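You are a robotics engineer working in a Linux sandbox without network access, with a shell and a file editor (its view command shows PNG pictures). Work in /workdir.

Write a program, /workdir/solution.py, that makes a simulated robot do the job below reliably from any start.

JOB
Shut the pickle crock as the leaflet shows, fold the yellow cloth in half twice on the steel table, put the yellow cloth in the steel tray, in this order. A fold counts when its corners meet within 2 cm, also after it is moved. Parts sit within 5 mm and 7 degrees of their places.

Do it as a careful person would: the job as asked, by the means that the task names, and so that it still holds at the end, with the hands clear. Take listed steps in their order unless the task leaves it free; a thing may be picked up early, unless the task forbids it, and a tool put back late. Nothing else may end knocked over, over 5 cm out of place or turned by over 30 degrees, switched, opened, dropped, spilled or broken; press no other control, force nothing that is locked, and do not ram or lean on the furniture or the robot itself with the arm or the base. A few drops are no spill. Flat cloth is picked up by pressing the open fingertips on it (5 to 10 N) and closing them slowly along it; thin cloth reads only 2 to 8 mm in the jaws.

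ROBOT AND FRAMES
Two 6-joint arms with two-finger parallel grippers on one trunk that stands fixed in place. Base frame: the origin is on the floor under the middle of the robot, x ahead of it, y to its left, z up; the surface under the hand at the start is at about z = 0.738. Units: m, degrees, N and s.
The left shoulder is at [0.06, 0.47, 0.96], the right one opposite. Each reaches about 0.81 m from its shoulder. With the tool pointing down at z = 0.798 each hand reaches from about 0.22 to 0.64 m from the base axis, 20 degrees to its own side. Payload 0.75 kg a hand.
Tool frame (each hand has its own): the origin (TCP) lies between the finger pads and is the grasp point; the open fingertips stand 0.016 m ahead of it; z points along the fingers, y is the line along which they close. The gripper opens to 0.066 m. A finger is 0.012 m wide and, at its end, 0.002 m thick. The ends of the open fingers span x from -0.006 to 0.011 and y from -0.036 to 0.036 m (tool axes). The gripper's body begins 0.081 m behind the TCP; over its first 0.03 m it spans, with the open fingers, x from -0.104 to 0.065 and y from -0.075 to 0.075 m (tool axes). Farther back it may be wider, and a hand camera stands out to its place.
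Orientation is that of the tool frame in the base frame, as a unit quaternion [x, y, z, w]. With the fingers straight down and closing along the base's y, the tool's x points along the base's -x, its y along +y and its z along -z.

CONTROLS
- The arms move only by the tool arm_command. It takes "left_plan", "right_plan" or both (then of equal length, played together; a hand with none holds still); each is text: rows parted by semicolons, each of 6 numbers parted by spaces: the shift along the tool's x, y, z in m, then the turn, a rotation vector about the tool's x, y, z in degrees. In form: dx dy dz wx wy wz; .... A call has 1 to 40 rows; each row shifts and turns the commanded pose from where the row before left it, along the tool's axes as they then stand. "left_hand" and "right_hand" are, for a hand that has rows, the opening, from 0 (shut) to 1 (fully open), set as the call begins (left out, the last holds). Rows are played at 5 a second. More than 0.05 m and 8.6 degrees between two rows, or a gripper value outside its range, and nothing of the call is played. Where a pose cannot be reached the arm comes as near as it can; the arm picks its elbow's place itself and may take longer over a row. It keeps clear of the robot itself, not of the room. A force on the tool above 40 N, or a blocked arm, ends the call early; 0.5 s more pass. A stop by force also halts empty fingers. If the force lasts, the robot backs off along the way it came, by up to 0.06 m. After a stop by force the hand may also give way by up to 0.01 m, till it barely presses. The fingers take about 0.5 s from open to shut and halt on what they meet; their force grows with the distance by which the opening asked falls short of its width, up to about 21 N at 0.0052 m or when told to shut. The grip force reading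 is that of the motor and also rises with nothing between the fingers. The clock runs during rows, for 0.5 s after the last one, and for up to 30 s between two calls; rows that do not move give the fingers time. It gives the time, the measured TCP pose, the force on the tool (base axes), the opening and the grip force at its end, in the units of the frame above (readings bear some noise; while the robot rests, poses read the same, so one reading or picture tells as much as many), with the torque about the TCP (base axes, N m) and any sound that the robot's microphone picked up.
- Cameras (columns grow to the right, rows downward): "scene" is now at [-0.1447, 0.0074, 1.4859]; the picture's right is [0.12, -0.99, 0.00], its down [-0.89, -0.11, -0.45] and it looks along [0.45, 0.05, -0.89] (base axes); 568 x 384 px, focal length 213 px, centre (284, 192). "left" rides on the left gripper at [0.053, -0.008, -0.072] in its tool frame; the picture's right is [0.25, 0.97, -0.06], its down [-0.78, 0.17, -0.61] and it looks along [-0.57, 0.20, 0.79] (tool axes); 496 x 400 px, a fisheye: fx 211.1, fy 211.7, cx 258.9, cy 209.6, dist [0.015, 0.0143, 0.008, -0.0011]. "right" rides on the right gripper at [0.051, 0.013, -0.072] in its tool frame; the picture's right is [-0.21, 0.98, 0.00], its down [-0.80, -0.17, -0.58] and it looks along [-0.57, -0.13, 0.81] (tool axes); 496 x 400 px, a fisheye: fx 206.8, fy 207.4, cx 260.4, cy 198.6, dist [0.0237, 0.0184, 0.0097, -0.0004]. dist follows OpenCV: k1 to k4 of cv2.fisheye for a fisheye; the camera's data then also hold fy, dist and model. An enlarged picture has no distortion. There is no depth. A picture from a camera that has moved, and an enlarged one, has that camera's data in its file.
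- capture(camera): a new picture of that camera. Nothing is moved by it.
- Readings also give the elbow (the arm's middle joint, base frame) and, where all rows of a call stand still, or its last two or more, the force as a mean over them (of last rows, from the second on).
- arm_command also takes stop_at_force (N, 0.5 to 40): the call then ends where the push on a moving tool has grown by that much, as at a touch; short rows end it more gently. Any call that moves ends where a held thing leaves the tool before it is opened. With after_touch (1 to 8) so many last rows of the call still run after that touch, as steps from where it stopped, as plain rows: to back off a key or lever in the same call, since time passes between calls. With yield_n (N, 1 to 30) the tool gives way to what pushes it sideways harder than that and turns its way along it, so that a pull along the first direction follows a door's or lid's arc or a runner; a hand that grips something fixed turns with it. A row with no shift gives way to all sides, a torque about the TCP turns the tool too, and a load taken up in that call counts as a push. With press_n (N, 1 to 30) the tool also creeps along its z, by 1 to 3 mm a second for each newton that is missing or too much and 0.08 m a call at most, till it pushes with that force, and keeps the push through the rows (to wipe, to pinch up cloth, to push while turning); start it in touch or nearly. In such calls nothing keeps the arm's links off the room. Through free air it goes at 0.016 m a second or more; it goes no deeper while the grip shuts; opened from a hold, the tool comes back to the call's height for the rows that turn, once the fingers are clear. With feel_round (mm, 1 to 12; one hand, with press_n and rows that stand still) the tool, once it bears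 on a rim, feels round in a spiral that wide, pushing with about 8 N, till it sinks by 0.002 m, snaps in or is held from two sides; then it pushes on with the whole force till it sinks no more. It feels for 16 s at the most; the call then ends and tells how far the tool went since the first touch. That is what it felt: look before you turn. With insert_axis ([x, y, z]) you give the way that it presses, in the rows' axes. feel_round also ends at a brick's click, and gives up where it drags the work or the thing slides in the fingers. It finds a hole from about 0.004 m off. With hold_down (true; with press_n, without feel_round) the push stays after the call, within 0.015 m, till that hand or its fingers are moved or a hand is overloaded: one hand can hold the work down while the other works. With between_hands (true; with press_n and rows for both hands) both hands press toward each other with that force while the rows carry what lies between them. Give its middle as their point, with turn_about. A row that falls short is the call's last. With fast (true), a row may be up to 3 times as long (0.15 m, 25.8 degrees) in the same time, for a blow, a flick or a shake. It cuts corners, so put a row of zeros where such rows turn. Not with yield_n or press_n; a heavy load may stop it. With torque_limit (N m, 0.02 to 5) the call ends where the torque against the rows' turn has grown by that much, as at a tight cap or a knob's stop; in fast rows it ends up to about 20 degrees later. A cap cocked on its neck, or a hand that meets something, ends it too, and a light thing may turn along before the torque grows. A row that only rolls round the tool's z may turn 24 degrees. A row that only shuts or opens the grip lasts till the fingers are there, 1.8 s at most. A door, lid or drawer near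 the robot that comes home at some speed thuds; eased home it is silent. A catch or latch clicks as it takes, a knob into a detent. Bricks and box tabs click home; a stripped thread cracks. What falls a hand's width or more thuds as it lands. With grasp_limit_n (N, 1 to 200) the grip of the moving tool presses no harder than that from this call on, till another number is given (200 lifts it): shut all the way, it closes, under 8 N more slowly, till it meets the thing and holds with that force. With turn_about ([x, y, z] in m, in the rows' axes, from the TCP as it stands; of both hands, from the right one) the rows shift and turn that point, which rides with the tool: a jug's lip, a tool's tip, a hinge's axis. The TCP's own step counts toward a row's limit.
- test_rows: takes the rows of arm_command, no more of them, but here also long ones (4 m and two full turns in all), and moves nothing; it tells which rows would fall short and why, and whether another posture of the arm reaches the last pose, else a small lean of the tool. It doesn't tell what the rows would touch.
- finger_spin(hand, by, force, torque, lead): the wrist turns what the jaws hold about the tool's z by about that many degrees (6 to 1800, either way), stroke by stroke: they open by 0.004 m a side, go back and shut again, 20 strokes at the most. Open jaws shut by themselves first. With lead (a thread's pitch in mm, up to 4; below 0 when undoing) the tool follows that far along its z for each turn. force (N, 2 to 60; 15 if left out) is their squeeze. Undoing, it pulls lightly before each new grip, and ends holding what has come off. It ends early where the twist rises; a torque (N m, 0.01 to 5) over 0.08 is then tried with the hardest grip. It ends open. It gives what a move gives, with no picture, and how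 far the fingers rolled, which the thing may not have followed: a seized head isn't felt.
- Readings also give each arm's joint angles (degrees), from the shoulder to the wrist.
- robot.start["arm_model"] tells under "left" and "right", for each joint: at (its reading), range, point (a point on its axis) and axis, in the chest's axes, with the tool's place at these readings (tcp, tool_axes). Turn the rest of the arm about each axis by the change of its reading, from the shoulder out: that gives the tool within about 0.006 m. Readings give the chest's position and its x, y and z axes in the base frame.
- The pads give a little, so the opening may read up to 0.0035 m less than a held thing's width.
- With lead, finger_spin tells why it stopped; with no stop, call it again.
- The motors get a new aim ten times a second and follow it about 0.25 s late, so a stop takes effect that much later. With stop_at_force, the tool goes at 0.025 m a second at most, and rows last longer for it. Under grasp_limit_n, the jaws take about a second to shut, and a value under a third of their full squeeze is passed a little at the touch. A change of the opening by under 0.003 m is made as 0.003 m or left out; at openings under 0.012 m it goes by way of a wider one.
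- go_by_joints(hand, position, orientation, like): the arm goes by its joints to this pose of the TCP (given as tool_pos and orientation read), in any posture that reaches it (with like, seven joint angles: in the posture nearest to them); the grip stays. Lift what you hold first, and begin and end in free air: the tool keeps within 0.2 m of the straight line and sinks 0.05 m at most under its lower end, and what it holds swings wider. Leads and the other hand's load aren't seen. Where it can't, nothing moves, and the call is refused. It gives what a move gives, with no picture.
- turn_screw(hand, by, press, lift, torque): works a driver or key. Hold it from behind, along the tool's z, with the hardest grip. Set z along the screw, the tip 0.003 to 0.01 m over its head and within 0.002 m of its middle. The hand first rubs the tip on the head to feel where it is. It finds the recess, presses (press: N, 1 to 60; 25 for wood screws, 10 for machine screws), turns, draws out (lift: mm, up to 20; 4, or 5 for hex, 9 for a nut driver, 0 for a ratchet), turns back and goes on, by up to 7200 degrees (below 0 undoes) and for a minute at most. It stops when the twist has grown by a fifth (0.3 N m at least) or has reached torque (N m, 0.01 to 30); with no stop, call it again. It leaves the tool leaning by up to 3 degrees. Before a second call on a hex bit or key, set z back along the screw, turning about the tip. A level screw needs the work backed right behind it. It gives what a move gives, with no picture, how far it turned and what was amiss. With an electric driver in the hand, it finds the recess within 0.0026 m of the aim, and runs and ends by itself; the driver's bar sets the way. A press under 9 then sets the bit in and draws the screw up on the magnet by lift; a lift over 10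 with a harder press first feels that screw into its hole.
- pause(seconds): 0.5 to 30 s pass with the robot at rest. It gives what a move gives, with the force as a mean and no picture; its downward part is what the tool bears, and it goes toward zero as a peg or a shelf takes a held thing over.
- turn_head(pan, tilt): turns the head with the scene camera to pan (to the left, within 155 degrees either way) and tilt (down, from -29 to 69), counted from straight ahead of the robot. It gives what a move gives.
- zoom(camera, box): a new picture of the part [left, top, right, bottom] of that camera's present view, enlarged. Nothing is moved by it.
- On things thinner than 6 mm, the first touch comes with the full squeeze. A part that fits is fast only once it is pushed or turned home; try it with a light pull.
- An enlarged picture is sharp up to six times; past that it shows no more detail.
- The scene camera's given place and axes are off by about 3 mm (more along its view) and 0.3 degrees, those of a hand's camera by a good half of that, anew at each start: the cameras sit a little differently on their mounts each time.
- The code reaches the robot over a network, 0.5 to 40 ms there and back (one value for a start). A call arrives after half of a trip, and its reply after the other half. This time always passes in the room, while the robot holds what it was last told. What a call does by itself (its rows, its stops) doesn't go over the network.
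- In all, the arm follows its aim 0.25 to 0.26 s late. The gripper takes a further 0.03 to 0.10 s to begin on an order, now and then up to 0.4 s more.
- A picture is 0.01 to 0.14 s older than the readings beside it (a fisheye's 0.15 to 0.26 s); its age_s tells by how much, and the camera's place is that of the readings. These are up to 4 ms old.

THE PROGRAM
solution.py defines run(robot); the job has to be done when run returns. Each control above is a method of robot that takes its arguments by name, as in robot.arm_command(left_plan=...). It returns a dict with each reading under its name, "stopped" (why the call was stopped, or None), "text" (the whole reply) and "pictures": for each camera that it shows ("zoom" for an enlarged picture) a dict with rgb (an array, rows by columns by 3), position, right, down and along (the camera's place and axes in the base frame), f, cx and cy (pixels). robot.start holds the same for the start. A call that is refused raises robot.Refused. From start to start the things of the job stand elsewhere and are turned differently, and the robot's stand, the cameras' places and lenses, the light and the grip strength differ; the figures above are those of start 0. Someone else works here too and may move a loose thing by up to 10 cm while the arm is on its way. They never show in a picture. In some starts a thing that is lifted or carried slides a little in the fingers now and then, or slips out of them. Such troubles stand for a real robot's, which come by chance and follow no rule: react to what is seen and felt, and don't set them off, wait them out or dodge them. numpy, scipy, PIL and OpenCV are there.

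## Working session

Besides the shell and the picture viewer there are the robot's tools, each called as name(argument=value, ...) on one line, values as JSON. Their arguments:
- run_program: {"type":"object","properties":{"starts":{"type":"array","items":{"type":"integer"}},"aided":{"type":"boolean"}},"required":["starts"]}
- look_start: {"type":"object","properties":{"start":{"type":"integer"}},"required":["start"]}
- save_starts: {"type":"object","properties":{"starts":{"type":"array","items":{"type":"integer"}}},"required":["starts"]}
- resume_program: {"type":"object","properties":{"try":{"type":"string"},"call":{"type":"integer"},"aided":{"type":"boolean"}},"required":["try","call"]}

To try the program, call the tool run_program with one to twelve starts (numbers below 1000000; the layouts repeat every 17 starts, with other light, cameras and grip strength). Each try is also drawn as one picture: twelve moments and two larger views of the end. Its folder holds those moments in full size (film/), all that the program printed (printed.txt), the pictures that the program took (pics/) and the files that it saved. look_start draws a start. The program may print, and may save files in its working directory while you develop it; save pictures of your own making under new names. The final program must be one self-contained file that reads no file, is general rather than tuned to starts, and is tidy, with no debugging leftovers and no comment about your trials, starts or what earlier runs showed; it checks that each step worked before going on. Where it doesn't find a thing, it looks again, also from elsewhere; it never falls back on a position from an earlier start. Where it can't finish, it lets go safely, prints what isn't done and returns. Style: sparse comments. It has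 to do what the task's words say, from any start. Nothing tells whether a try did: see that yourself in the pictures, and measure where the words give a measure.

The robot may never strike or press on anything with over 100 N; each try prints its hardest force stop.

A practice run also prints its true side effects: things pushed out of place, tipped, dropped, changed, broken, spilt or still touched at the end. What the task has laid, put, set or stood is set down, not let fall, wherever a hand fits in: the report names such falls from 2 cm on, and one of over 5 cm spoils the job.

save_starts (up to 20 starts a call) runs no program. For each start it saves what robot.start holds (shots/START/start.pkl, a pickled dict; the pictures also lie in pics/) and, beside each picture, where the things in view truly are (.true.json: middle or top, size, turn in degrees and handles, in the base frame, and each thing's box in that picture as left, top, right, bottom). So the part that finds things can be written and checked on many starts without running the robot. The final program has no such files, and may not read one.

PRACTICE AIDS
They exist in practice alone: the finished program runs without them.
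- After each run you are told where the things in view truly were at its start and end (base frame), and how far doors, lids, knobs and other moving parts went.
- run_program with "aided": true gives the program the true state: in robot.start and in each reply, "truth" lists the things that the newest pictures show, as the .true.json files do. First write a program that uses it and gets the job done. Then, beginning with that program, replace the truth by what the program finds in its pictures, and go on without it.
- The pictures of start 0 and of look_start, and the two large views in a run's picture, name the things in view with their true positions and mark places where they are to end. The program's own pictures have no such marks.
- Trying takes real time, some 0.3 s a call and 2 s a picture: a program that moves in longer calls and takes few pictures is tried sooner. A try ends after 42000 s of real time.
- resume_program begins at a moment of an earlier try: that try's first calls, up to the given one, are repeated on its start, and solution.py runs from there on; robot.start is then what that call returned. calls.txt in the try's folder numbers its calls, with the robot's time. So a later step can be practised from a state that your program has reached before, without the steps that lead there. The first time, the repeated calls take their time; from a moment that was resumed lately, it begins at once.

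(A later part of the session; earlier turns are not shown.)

```bash
cd /workdir; ls dev; wc -l dev/m_*.py; cat dev/mk
```

```text
a1.py
a10.py
a11.py
a12.py
a13.py
a14.py
a15.py
a16.py
a17.py
a18.py
a19.py
a2.py
a20.py
a21.py
a22.py
a23.py
a24.py
a3.py
a4.py
a5.py
a6.py
a7.py
a8.py
a9.py
base.py
cal.pkl
dd
ed.py
env.py
f1.py
f2.py
ids.py
kin.py
last.py
lay.py
lg.py
lint.py
m_cloth.py
m_crock.py
m_motion.py
m_scene.py
m_shapes.py
m_vision.py
mk
mont.py
o1.txt
o2.txt
old
q.py
q2.py
rec.py
rings.pkl
show.py
survey.py
t1.py
t10.py
t11.py
t12.py
t13.py
t14.py
t15.py
t16.py
t17.py
t18.py
t19.py
t2.py
t20.py
t21.py
t22.py
t23.py
t24.py
t25.py
t26.py
t27.py
t28.py
t29.py
t3.py
t30.py
t31.py
t32.py
t4.py
t5.py
t6.py
t7.py
t8.py
t9.py
x.py
  232 dev/m_cloth.py
  274 dev/m_crock.py
  242 dev/m_motion.py
  136 dev/m_scene.py
   71 dev/m_shapes.py
  190 dev/m_vision.py
 1145 total
cd /workdir/dev; cat m_motion.py m_vision.py m_scene.py m_shapes.py m_crock.py m_cloth.py rec.py ids.py x.py $@ > ../solution.py; python -m py_compile ../solution.py
 python lint.py
```

```bash
cd /workdir/dev; cat m_motion.py; cat m_cloth.py
```

```text
"""Shuts the pickle crock, folds the yellow cloth twice and lays it in the steel tray."""
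from dataclasses import dataclass
from functools import cached_property
from itertools import product

import cv2
import numpy as np
from scipy import ndimage as ndi
from scipy.optimize import least_squares
from scipy.spatial.transform import Rotation as Rot

UP = np.array([0.0, 0.0, 1.0])
DOWN = Rot.from_quat([0, 1, 0, 0])
HANDS = ("left", "right")

# Arm and gripper (m)
UPPER_ARM, FOREARM, HAND_LENGTH = 0.30588, 0.3, 0.19975
TIP = 0.016
FULL_OPENING = 0.066
HAND_BOXES = (((-0.024, 0.024), 0.045, (-0.081, -0.035)), ((-0.036, 0.036), 0.075, (-0.105, -0.081)),
              ((-0.036, 0.036), 0.036, (-0.235, -0.105)), ((0.045, 0.068), 0.022, (-0.095, -0.06)),
              ((-0.117, -0.07), 0.024, (-0.135, -0.085)))
HAND_POINTS = np.array([point for x, y, z in HAND_BOXES
                        for point in product(np.linspace(*x, 4), np.linspace(-y, y, 9), np.linspace(*z, 4))]
                       + list(product((-0.006, 0.011), (-0.036, 0.036), (-0.01, TIP))))


class Setback(Exception):
    """A step did not work out."""


def persist(step, tries):
    for _ in range(tries - 1):
        try:
            return step()
        except Setback as setback:
            dbg('SETBACK', setback)
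            print(f"Trying again: {setback}")
    return step()


# ---------------------------------------------------------------- geometry

def length(v):
    return np.linalg.norm(v, axis=-1)


def unit(v):
    return v / np.maximum(length(v), 1e-12)[..., None]


def level(v):
    return v * np.array([1.0, 1.0, 0.0])


def at_height(p, z):
    return np.array([p[0], p[1], z])


def heading(v):
    return np.arctan2(v[1], v[0])


def direction(angle):
    return np.array([np.cos(angle), np.sin(angle), 0.0])


def wrap(angle, period=2 * np.pi):
    return (angle + period / 2) % period - period / 2


def attitude(yaw, lean=0.0):
    """Fingers down, closing across the heading `yaw`, their tips swung along it by `lean`."""
    return Rot.from_euler("ZY", [yaw, -lean]) * DOWN


def swing(start, end):
    """The least turn that takes one unit vector to another."""
    return Rot.from_rotvec(unit(np.cross(start, end)) * np.arccos(np.clip(start @ end, -1, 1)))


def grid(centre, yaw, half_x, half_y, cell):
    a, b = np.meshgrid(np.arange(-half_x, half_x, cell), np.arange(-half_y, half_y, cell), indexing="ij")
    return centre + a[..., None] * direction(yaw) + b[..., None] * direction(yaw + np.pi / 2)


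def box_corners(centre, yaw, size):
    return np.array([centre + direction(yaw) * size[0] * a / 2 + direction(yaw + np.pi / 2) * size[1] * b / 2
                     for a, b in ((-1, -1), (1, -1), (1, 1), (-1, 1))])


# ---------------------------------------------------------------- motion

class Arm:
    """One arm. `pos` and `rot` are its calibrated pose; `reading` and `aim` are in the motors' terms."""

    def __init__(self, name, start):
        self.name = name
        self.side = 1 if name == "left" else -1
        self.shoulder = np.add(start["chest position"], start["arm_model"][name]["point"][1])
        self.errors = np.zeros(17)
        self.lead = np.zeros(3)
        self.read(start)
        self.aim = self.reading

    def read(self, reply):
        self.reading = np.array(reply[self.name + "_tool_pos"], float), Rot.from_quat(reply[self.name + "_orientation"])
        self.pos, self.rot = self.corrected(*self.reading)
        self.force = np.array(reply.get(self.name + "_mean force", reply[self.name + "_wrist_force"]))
        self.push, self.torque = self.force[2], np.array(reply[self.name + "_ft_torque"])
        self.width = reply[self.name + "_gripper_width"]

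    def links(self, pos, rot):
        wrist = pos - HAND_LENGTH * rot.apply(UP)
        out = wrist - self.shoulder
        span = min(length(out), UPPER_ARM + FOREARM - 1e-6)
        slope = np.arccos(unit(out)[2]) - np.arccos((UPPER_ARM ** 2 + span ** 2 - FOREARM ** 2) / (2 * UPPER_ARM * span))
        return self.shoulder + UPPER_ARM * (np.sin(slope) * unit(level(out)) + np.cos(slope) * UP), wrist

    def error_basis(self, pos, rot):
        """How joint offsets, sag, and shifts of tool and base move the tool: one twist a column."""
        elbow, wrist = self.links(pos, rot)
        axes = rot.as_matrix().T
        across, fore = unit(np.cross(UP, wrist - self.shoulder)), unit(wrist - elbow)
        hinges = [(UP, self.shoulder), (across, self.shoulder), (across, elbow), (fore, wrist),
                  (unit(np.cross(fore, axes[2])), wrist), *((axis, pos) for axis in axes)]
        turns = [np.r_[np.cross(axis, pos - point), axis] for axis, point in hinges]
        ahead = np.cross(across, UP)
        sags = [turns[1] * (unit(elbow - self.shoulder) @ ahead - 0.5), turns[2] * (fore @ ahead - 1),
                turns[4] * (axes[2] @ ahead)]
        return np.transpose(turns + sags + [np.r_[axis, 0, 0, 0] for axis in (*axes, *np.eye(3))])

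    def likely_errors(self):
        """Maps unit normals to the arm's own errors, which mostly cancel at the fingertips."""
        spread = np.r_[0.025, 0.015, 0.02, 0.04, 0.035, 0.003, 0.003, 0.05, [0.005] * 3, [0.0015] * 3]
        shift = self.error_basis(np.array([0.42, 0.22 * self.side, 0.88]), attitude(-0.3 * self.side))[:3, :14] / 0.002
        return np.linalg.cholesky(np.linalg.inv(np.diag(spread ** -2) + shift.T @ shift))

    def corrected(self, pos, rot):
        twist = self.error_basis(pos, rot) @ self.errors
        return pos + twist[:3], Rot.from_rotvec(twist[3:]) * rot

    def uncorrected(self, pos, rot):
        raw = pos, rot
        for _ in range(3):
            twist = self.error_basis(*raw) @ self.errors
            raw = pos - twist[:3], Rot.from_rotvec(-twist[3:]) * rot
        return raw

    def reaches(self, pos, rot, spare=0.012):
        pos, rot = self.uncorrected(pos, rot)
        pos = pos + spare * unit(level(pos - self.shoulder))
        elbow, wrist = self.links(pos, rot)
        return (length(wrist - self.shoulder) < UPPER_ARM + FOREARM and elbow[2] > self.shoulder[2] + 0.05
                and length(level(wrist - self.shoulder)) > 0.22 and -0.53 < unit(wrist - elbow) @ rot.apply(UP) < 0.95)

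    def within_reach(self, pos, rot):
        nearer = (pos - back * direction(self.bearing(pos)) for back in np.arange(0, 0.3, 0.004))
        return next((p for p in nearer if self.reaches(p, rot)), pos)

    def bearing(self, pos):
        return heading(pos - self.shoulder)


class Body:
    """Moves the arms through poses given in the base frame."""

    RUN_UP = ((-0.008, 0.025), (-0.008, 0.025), (-0.003, 0.025), (0.0015, 0.02), (0.0015, 0.012), (0, 0.005), (0, 0))

    def __init__(self, robot):
        self.robot = robot
        self.arms = self.left, self.right = [Arm(name, robot.start) for name in HANDS]

    def send(self, rows, still=False, **options):
        """Plays up to 40 commanded poses an arm."""
        for arm, poses in rows.items():
            steps = []
            for pos, rot in poses:
                back = arm.aim[1].inv()
                steps.append([*back.apply(pos - arm.aim[0]), *(back * rot).as_rotvec(degrees=True)])
                arm.aim = pos, rot
            options[arm.name + "_plan"] = ";".join(" ".join(f"{v:.6f}" for v in step) for step in steps)
        reply = self.robot.arm_command(**options)
        for arm in self.arms:
            arm.read(reply)
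        short = [arm for arm in rows if f"{arm.name} hand out of reach" in reply["text"]]
        failed = reply["stopped"] or short and not still
        for arm in rows if failed else short:
            arm.aim, arm.lead = arm.reading, np.zeros(3)
        if failed and not still:
            raise Setback(reply["stopped"] or "a pose is out of reach")

    def move(self, paths, speed=0.18, rest=0, opening=None, **options):
        """Takes each arm through its list of poses; the lists are equally long and run in step."""
        step = speed / 5
        turn = min(0.14, 5 * step)
        rows = {arm: [arm.aim] for arm in paths}
        for goals in zip(*paths.values()):
            legs = []
            for arm, (pos, rot) in zip(paths, goals):
                (here, held), (pos, rot) = rows[arm][-1], arm.uncorrected(pos, rot)
                legs.append((arm, here, held, pos + arm.lead - here, (held.inv() * rot).as_rotvec()))
            count = int(np.ceil(max(max(length(d) / step, length(w) / turn, 1) for *_, d, w in legs)))
            for arm, here, held, d, w in legs:
                rows[arm] += [(here + d * k, held * Rot.from_rotvec(w * k)) for k in np.arange(1, count + 1) / count]
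        rows = {arm: poses[1:] + poses[-1:] * rest for arm, poses in rows.items()}
        if opening is not None:
            options.update({arm.name + "_hand": opening / FULL_OPENING for arm in paths})
        for first in range(0, max(map(len, rows.values())), 40):
            self.send({arm: poses[first:first + 40] for arm, poses in rows.items()}, **options)

    def drag(self, paths, speed=0.05):
        """Moves on with the present lead over the true pose, and so with the present push."""
        leads = {arm: arm.lead for arm in paths}
        for arm in paths:
            arm.lead = arm.aim[0] - arm.reading[0]
        self.move({arm: [(pos, arm.aim[1] * arm.reading[1].inv() * rot) for pos, rot in poses] for arm, poses in paths.items()},
                  speed, rest=2)
        for arm in paths:
            arm.lead = leads[arm]

    def shift(self, offsets, speed=0.05, rest=0):
        count = int(np.ceil(max(max(length(d) for d in offsets.values()) * 5 / speed, 1)))
        shares = np.minimum(np.arange(1, count + rest + 1) / count, 1)
        self.send({arm: [(arm.aim[0] + d * k, arm.aim[1]) for k in shares] for arm, d in offsets.items()})

    def grip(self, arms, opening, rows=3, force=200):
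        self.send({arm: [arm.aim] * rows for arm in arms}, still=True, grasp_limit_n=force,
                  **{arm.name + "_hand": opening / FULL_OPENING for arm in arms})

    def settle(self, goals, within=0.0015, tries=5):
        """Comes down onto the goals by the same short run-up until the joints' friction is made up for."""
        for _ in range(tries):
            aside = {arm: direction(arm.bearing(pos) + np.pi / 2) for arm, (pos, _) in goals.items()}
            self.move({arm: [(pos + y * aside[arm] + z * UP, rot) for y, z in self.RUN_UP]
                       for arm, (pos, rot) in goals.items()}, speed=0.12, rest=2)
            misses = {arm: pos - arm.pos for arm, (pos, _) in goals.items()}
            goals = {arm: goal for arm, goal in goals.items() if length(misses[arm] * [1, 1, 0.2]) > within}
            if not goals:
                return
            for arm in goals:
                arm.lead = np.clip(arm.lead + 0.8 * misses[arm], -0.015, 0.015)


# ---------------------------------------------------------------- the cloth

ONE_LAYER, TWO_LAYERS = (0.0012, 0.0105), (0.0025, 0.0065)
FULL_LEAN = np.radians(29)


def by_tips(tip, rot):
    """The pose that puts the fingertips' lower corners at `tip`."""
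    return tip - rot.apply([0.0025 - np.clip(0.05 * rot.apply([1, 0, 0])[2], -0.0045, 0.0045), 0, TIP]), rot


def tips_of(arm):
    return 2 * arm.pos - by_tips(arm.pos, arm.rot)[0]


def least_lean(arm, tips, yaw):
    for lean in np.linspace(0, FULL_LEAN + 0.05, 11):
        if all(arm.reaches(*by_tips(tip, attitude(yaw, lean)), 0.02) for tip in tips):
            break
    return attitude(yaw, lean)


class Outline:
    """The cloth from above. Its corners run near right, far right, far left, near left."""

    def __init__(self, corners, share=1.0):
        self.corners, self.share, self.centre = corners, share, corners.mean(0)
        along, across = [-0.5, 0.5, 0.5, -0.5] @ corners, [-0.5, -0.5, 0.5, 0.5] @ corners
        self.size = np.array([length(along), length(across)])
        self.yaw = heading(along + np.cross(across, UP))
        self.ahead, self.aside = direction(self.yaw), direction(self.yaw + np.pi / 2)

    def side(self, arm):
        return self.corners[[3, 2] if arm.side > 0 else [0, 1]]


class Cloth:
    def __init__(self, bench):
        self.bench, self.body, self.eyes = bench, bench.body, bench.eyes

    def trace(self, view, corners, reaches=(10, 6, 3)):
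        def shifted(x):
            return corners + np.c_[x.reshape(4, 2), np.zeros(4)]

        x, share = fit_edges([view], lambda x, _: [(*polygon_edge(shifted(x)), "yellow")], np.zeros(8), [0.01] * 8, reaches)
        return Outline(shifted(x), share)

    def look(self, height=0.002, depth=None):
        """With `depth`, the near end is reckoned from the far one, as the robot may hide it."""
        self.bench.park()
        view = self.eyes.zoom(self.bench.cloth_rim(self.eyes.zoom(WORK_AREA, 0.68)).mean(0), 0.32)
        rim = self.bench.cloth_rim(view, height)
        yaw = wrap(np.radians(cv2.minAreaRect(rim[:, :2].astype(np.float32))[2]), np.pi / 2)
        axes = Rot.from_euler("z", yaw).as_matrix()
        low, high = np.percentile(rim @ axes, [3, 97], axis=0)
        if depth:
            low[0] = min(low[0], high[0] - depth)
        outline = self.trace(view, box_corners(axes @ (low + high) / 2, yaw, high - low))
        if depth:
            far = outline.corners[[1, 1, 2, 2]]
            outline = Outline(far + depth * unit(outline.corners - far), outline.share)
        outline.rim = rim
        dbg('look', outline.centre[:2] * 1000, outline.size * 1000, round(np.degrees(outline.yaw), 1), round(outline.share, 2))
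        return outline

    def press(self, goals, opening, force):
        """Sets the fingertips down and rolls each hand until both of them bear alike."""
        self.body.move({arm: [(pos + 0.05 * UP, rot)] for arm, (pos, rot) in goals.items()}, opening=opening)
        self.body.settle({arm: (pos + 0.016 * UP - 0.003 * direction(arm.bearing(pos)), rot) for arm, (pos, rot) in goals.items()},
                         0.002, 4)
        free, rolls = {arm: min(arm.push, 3) for arm in goals}, {}
        for _ in range(20):
            rows = {}
            for arm, (pos, rot) in goals.items():
                push, gap, tilt = arm.push - free[arm], arm.pos[2] - pos[2], (rot * arm.rot.inv()).as_rotvec()
                if push > 5 and gap > 0.012 or length(tilt) > 0.15:
                    raise Setback("something is in the hand's way")
                step = max(gap, 0.004) * UP if push < 1 else (force - push) / 1100 * (UP + 0.7 * direction(arm.bearing(pos)))
                if arm in rolls or push > force - 1 and length(tilt[:2]) < 0.02:
                    axis = unit(np.cross(rot.apply([0, 1, 0]), UP))
                    twist = arm.torque @ axis
                    roll = rolls.setdefault(arm, np.copysign(0.008, twist))
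                    if abs(twist) < 0.25 * force * opening or abs(roll) < 0.002 or opening < 0.01:
                        continue
                    rolls[arm] = roll if roll * twist > 0 else -roll / 2
                    step, tilt = 0, rolls[arm] * axis
                rows[arm] = [(arm.aim[0] - step * k, Rot.from_rotvec(tilt * k) * arm.aim[1]) for k in (0.3, 0.7, 1, 1, 1)]
            if not rows:
                break
            self.body.send(rows)
        dbg('press', _, *[f'{(arm.pos - pos) * 1000} T{arm.torque @ unit(np.cross(rot.apply([0, 1, 0]), UP)):.2f}' for arm, (pos, rot) in goals.items()])

    def pinch(self, goals, opening, force, hold=0.0):
        self.press(goals, opening, force)
        for width in np.linspace(opening, hold, int(opening / 0.005))[1:]:
            self.body.grip(goals, width, 1)
        dbg('pinch', *[f'{arm.name} {arm.width * 1000:.1f}' for arm in goals])

    def come_over(self, goals):
        """Brings the hands in high, each from its own side."""
        self.body.move({arm: [(at_height(pos + [-0.04, 0.08 * arm.side, 0], self.bench.table + 0.2), rot),
                              (pos + [0, 0.02 * arm.side, 0.1], rot)] for arm, (pos, rot) in goals.items()}, speed=0.22)

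    def let_go(self, arms, opening):
        self.body.grip(arms, opening, 4)
        self.body.move({arm: [(arm.pos + 0.03 * UP, arm.rot), (arm.pos + [0, 0.015 * arm.side, 0.07], arm.rot)] for arm in arms},
                       speed=0.08)

    def hang_and_lay(self, goals, half, turn, sideways=0.0, slack=0.08, rise=0.0):
        """Lifts the fold line until both halves hang, then draws them out along the table."""
        middle = np.mean([pos for pos, _ in goals.values()], 0)
        start = max(self.bench.near_edge + 0.005, 0.245) - middle[0]

        def poses(pos, rot, stations):
            return [(middle + spin.apply(pos - middle) + [ahead, share * sideways, height], spin * rot)
                    for share, ahead, height in stations for spin in [Rot.from_euler("z", share * turn)]]

        def follow(*stations, **options):
            self.body.move({arm: poses(*goal, stations) for arm, goal in goals.items()}, **options)

        run = half + slack
        while run > half + 0.03 and not all(arm.reaches(*poses(*goal, [(1, start + run, 0.02)])[0]) for arm, goal in goals.items()):
            run -= 0.005
        follow((0, rise * half, half), (0, rise * half + min(start, 0) / 4, half + 0.05), (1, start, half + 0.05), speed=0.1, rest=4)
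        spy('hang', run - half)
        follow((1, start, half + 0.012), (1, start + 0.5 * run, half - 0.018), speed=0.08)
        follow((1, start + run - 0.025, 0.028), (1, start + run, 0.01), speed=0.08, rest=2)

    def far_corners(self, view, corners, spread, reaches, arms):
        """Fits the far edge, and the sides next to it, at these arms' corners."""
        def model(x, _):
            right, left = ends = corners + np.c_[x.reshape(2, 2), np.zeros(2)]
            aside, steps = unit(left - right), np.linspace(0.1, 1, 20)[:, None]
            ahead, span = np.cross(aside, UP), length(left - right) / 2 if len(arms) == 2 else 0.07
            for arm in arms:
                corner = ends[max(arm.side, 0)]
                yield corner - arm.side * span * steps * aside, 0 * steps + aside, "yellow"
                yield corner - 0.04 * steps * ahead, 0 * steps - arm.side * ahead, "yellow"

        x, share = fit_edges([view], model, np.zeros(4), [spread] * 4, reaches)
        dbg('far', x * 1000, round(share, 2))
        return corners + np.c_[x.reshape(2, 2), np.zeros(2)]

    def fold(self, outline, intake, hold):
        """Pinches the near edge at its corners, draws the cloth within reach, and lays them on the far corners."""
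        arms, table, narrow = self.body.arms, self.bench.table, outline.size[1] < 0.25
        aside = unit(outline.corners[3] - outline.corners[0])
        ahead, opening = np.cross(aside, UP), intake + 0.004

        def pose(arm, tip, ahead, roll):
            rot = attitude(heading(ahead) + arm.side * np.pi / 2, -0.42) if narrow else attitude(heading(ahead) - arm.side * np.pi / 2, 0.15)
            return by_tips(tip, Rot.from_rotvec(roll * np.cross(ahead, UP)) * rot)

        def carry(tips, ahead, *stations, speed=0.08):
            self.body.move({arm: [pose(arm, at_height(tips[arm] + on * ahead, table + up), ahead, roll) for on, up, roll in stations]
                            for arm in arms}, speed, rest=2)

        tips = {arm: outline.side(arm)[0] - 0.019 * arm.side * aside + (intake - opening / 2) * ahead for arm in arms}
        goals = {arm: pose(arm, at_height(tips[arm], table), ahead, 0.0) for arm in arms}
        self.come_over(goals)
        self.pinch(goals, opening, 11, hold)
        insets = {arm: (outline.side(arm)[0] - tips_of(arm)) @ aside for arm in arms}
        half, start = outline.size[0] / 2, np.mean(list(tips.values()), 0)
        far = max(self.bench.near_edge + 0.035, 0.33) + half
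        back = max(far - 1.42 * half, 0.26) - start[0]
        carry(tips, ahead, (0.005, 0.04, 0), (back, 0.6 * half, 0), (back, 0.9 * half, 0))
        spy('drawn')

        view = self.eyes.zoom(np.array([far, outline.centre[1], table]), 0.3)
        reach = np.percentile(self.bench.cloth_rim(view) @ ahead, 92)
        corners = outline.corners[[1, 2]]
        corners = self.far_corners(view, corners + np.outer(reach - corners @ ahead, ahead), 0.02, (20, 10, 4), arms)
        for stations in ([(-half + 0.02, half - intake - 0.01, 0), (-0.04, 0.045, 0.2)], [(0, 0.016, 0.25)]):
            aside = unit(corners[1] - corners[0])
            ahead = np.cross(aside, UP)
            tips = {arm: corners[max(arm.side, 0)] - insets[arm] * aside - (intake + 0.002) * ahead for arm in arms}
            carry(tips, ahead, *stations)
            for arm in arms if len(stations) > 1 else ():
                k = max(arm.side, 0)
                corners[k] = self.far_corners(self.eyes.zoom(corners[k], 0.09, arm), corners, 0.01, (30, 12, 5), [arm])[k]
            spy('corners', corners)
        self.body.grip(arms, 0.03)
        carry(tips, ahead, (0.02 + intake / 2, 0.018, 0.4), (0.02 + intake / 2, 0.06, 0.4), speed=0.04)
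        self.let_go(arms, 0.03)

    def turn_strip(self, strip):
        """Swings the strip round with a fingertip of each hand, and pushes its near end onto the table."""
        near = max(self.bench.near_edge + 0.025, 0.248)
        centre, turn = np.array([near + 0.14, np.clip(strip.centre[1], -0.02, 0.03), strip.centre[2]]), -1.65 - strip.yaw
        spread = 0.1 * strip.aside - 0.025 * strip.ahead

        def pose(arm, share, push=0.0):
            spin = Rot.from_euler("z", share * turn)
            tip = strip.centre + share * (centre - strip.centre) + spin.apply(arm.side * spread * (1 + 0.02 * share)) + [push, 0, 0]
            lean = Rot.from_rotvec(0.48 * direction(arm.bearing(tip) - np.pi / 2))
            return by_tips(tip, lean * spin * attitude(-0.5 * arm.side - turn / 2))

        goals = {arm: pose(arm, 0) for arm in self.body.arms}
        self.come_over(goals)
        self.press(goals, 0.004, 7)
        self.body.drag({arm: [pose(arm, share) for share in np.linspace(0, 1, 13)[1:]] + [pose(arm, 1, 0.036 - 0.024 * arm.side)]
                        for arm in goals})
        self.let_go(goals, 0.004)

    def spread_out(self, flat, end):
        """Hangs the cloth up by its near (-1) or far (1) edge, so that it falls open, and lays it down again."""
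        tips = {arm: flat.side(arm)[max(end, 0)] - 0.03 * end * flat.ahead - 0.025 * arm.side * flat.aside for arm in self.body.arms}
        goals = {arm: by_tips(tip, attitude(flat.yaw - arm.side * np.pi / 2, FULL_LEAN)) for arm, tip in tips.items()}
        self.come_over(goals)
        self.pinch(goals, 0.04, 11)
        if all(arm.width > ONE_LAYER[0] for arm in goals):
            self.hang_and_lay(goals, flat.size[0] - 0.045, -flat.yaw, slack=0.06, rise=-0.4 * end)
        self.let_go(goals, 0.04)

    def drag_into(self, packet, tray, yaw, opening=0.056, force=12, roll=0.08, lift=0.045):
        arm = self.body.right
        tip = at_height(packet.side(arm).mean(0) + (opening / 2 - 0.008) * packet.aside, self.bench.table + 0.004)
        rot = least_lean(arm, [tip, tip + 0.1 * UP], packet.yaw)
        goals = {arm: by_tips(tip, Rot.from_rotvec(roll * packet.ahead) * rot)}
        self.come_over(goals)
        self.pinch(goals, opening, force)
        self.eyes.zoom(tips_of(arm), 0.06, arm)
        spy('grasp')
        aside = direction(yaw + np.pi / 2)
        end = tray - (packet.size[1] / 2 - opening / 2 - 0.005) * aside
        self.body.move({arm: [by_tips(tip - 0.03 * packet.aside + lift * UP, rot), by_tips(tray + 0.11 * aside + lift * UP, attitude(yaw)),
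                              by_tips(tray + 0.04 * aside + lift * UP, attitude(yaw))]}, speed=0.06)
        spy('rim')
        self.body.move({arm: [by_tips(end + 0.015 * UP, attitude(yaw))]}, speed=0.06, rest=2)
        self.let_go(goals, 0.04)
```

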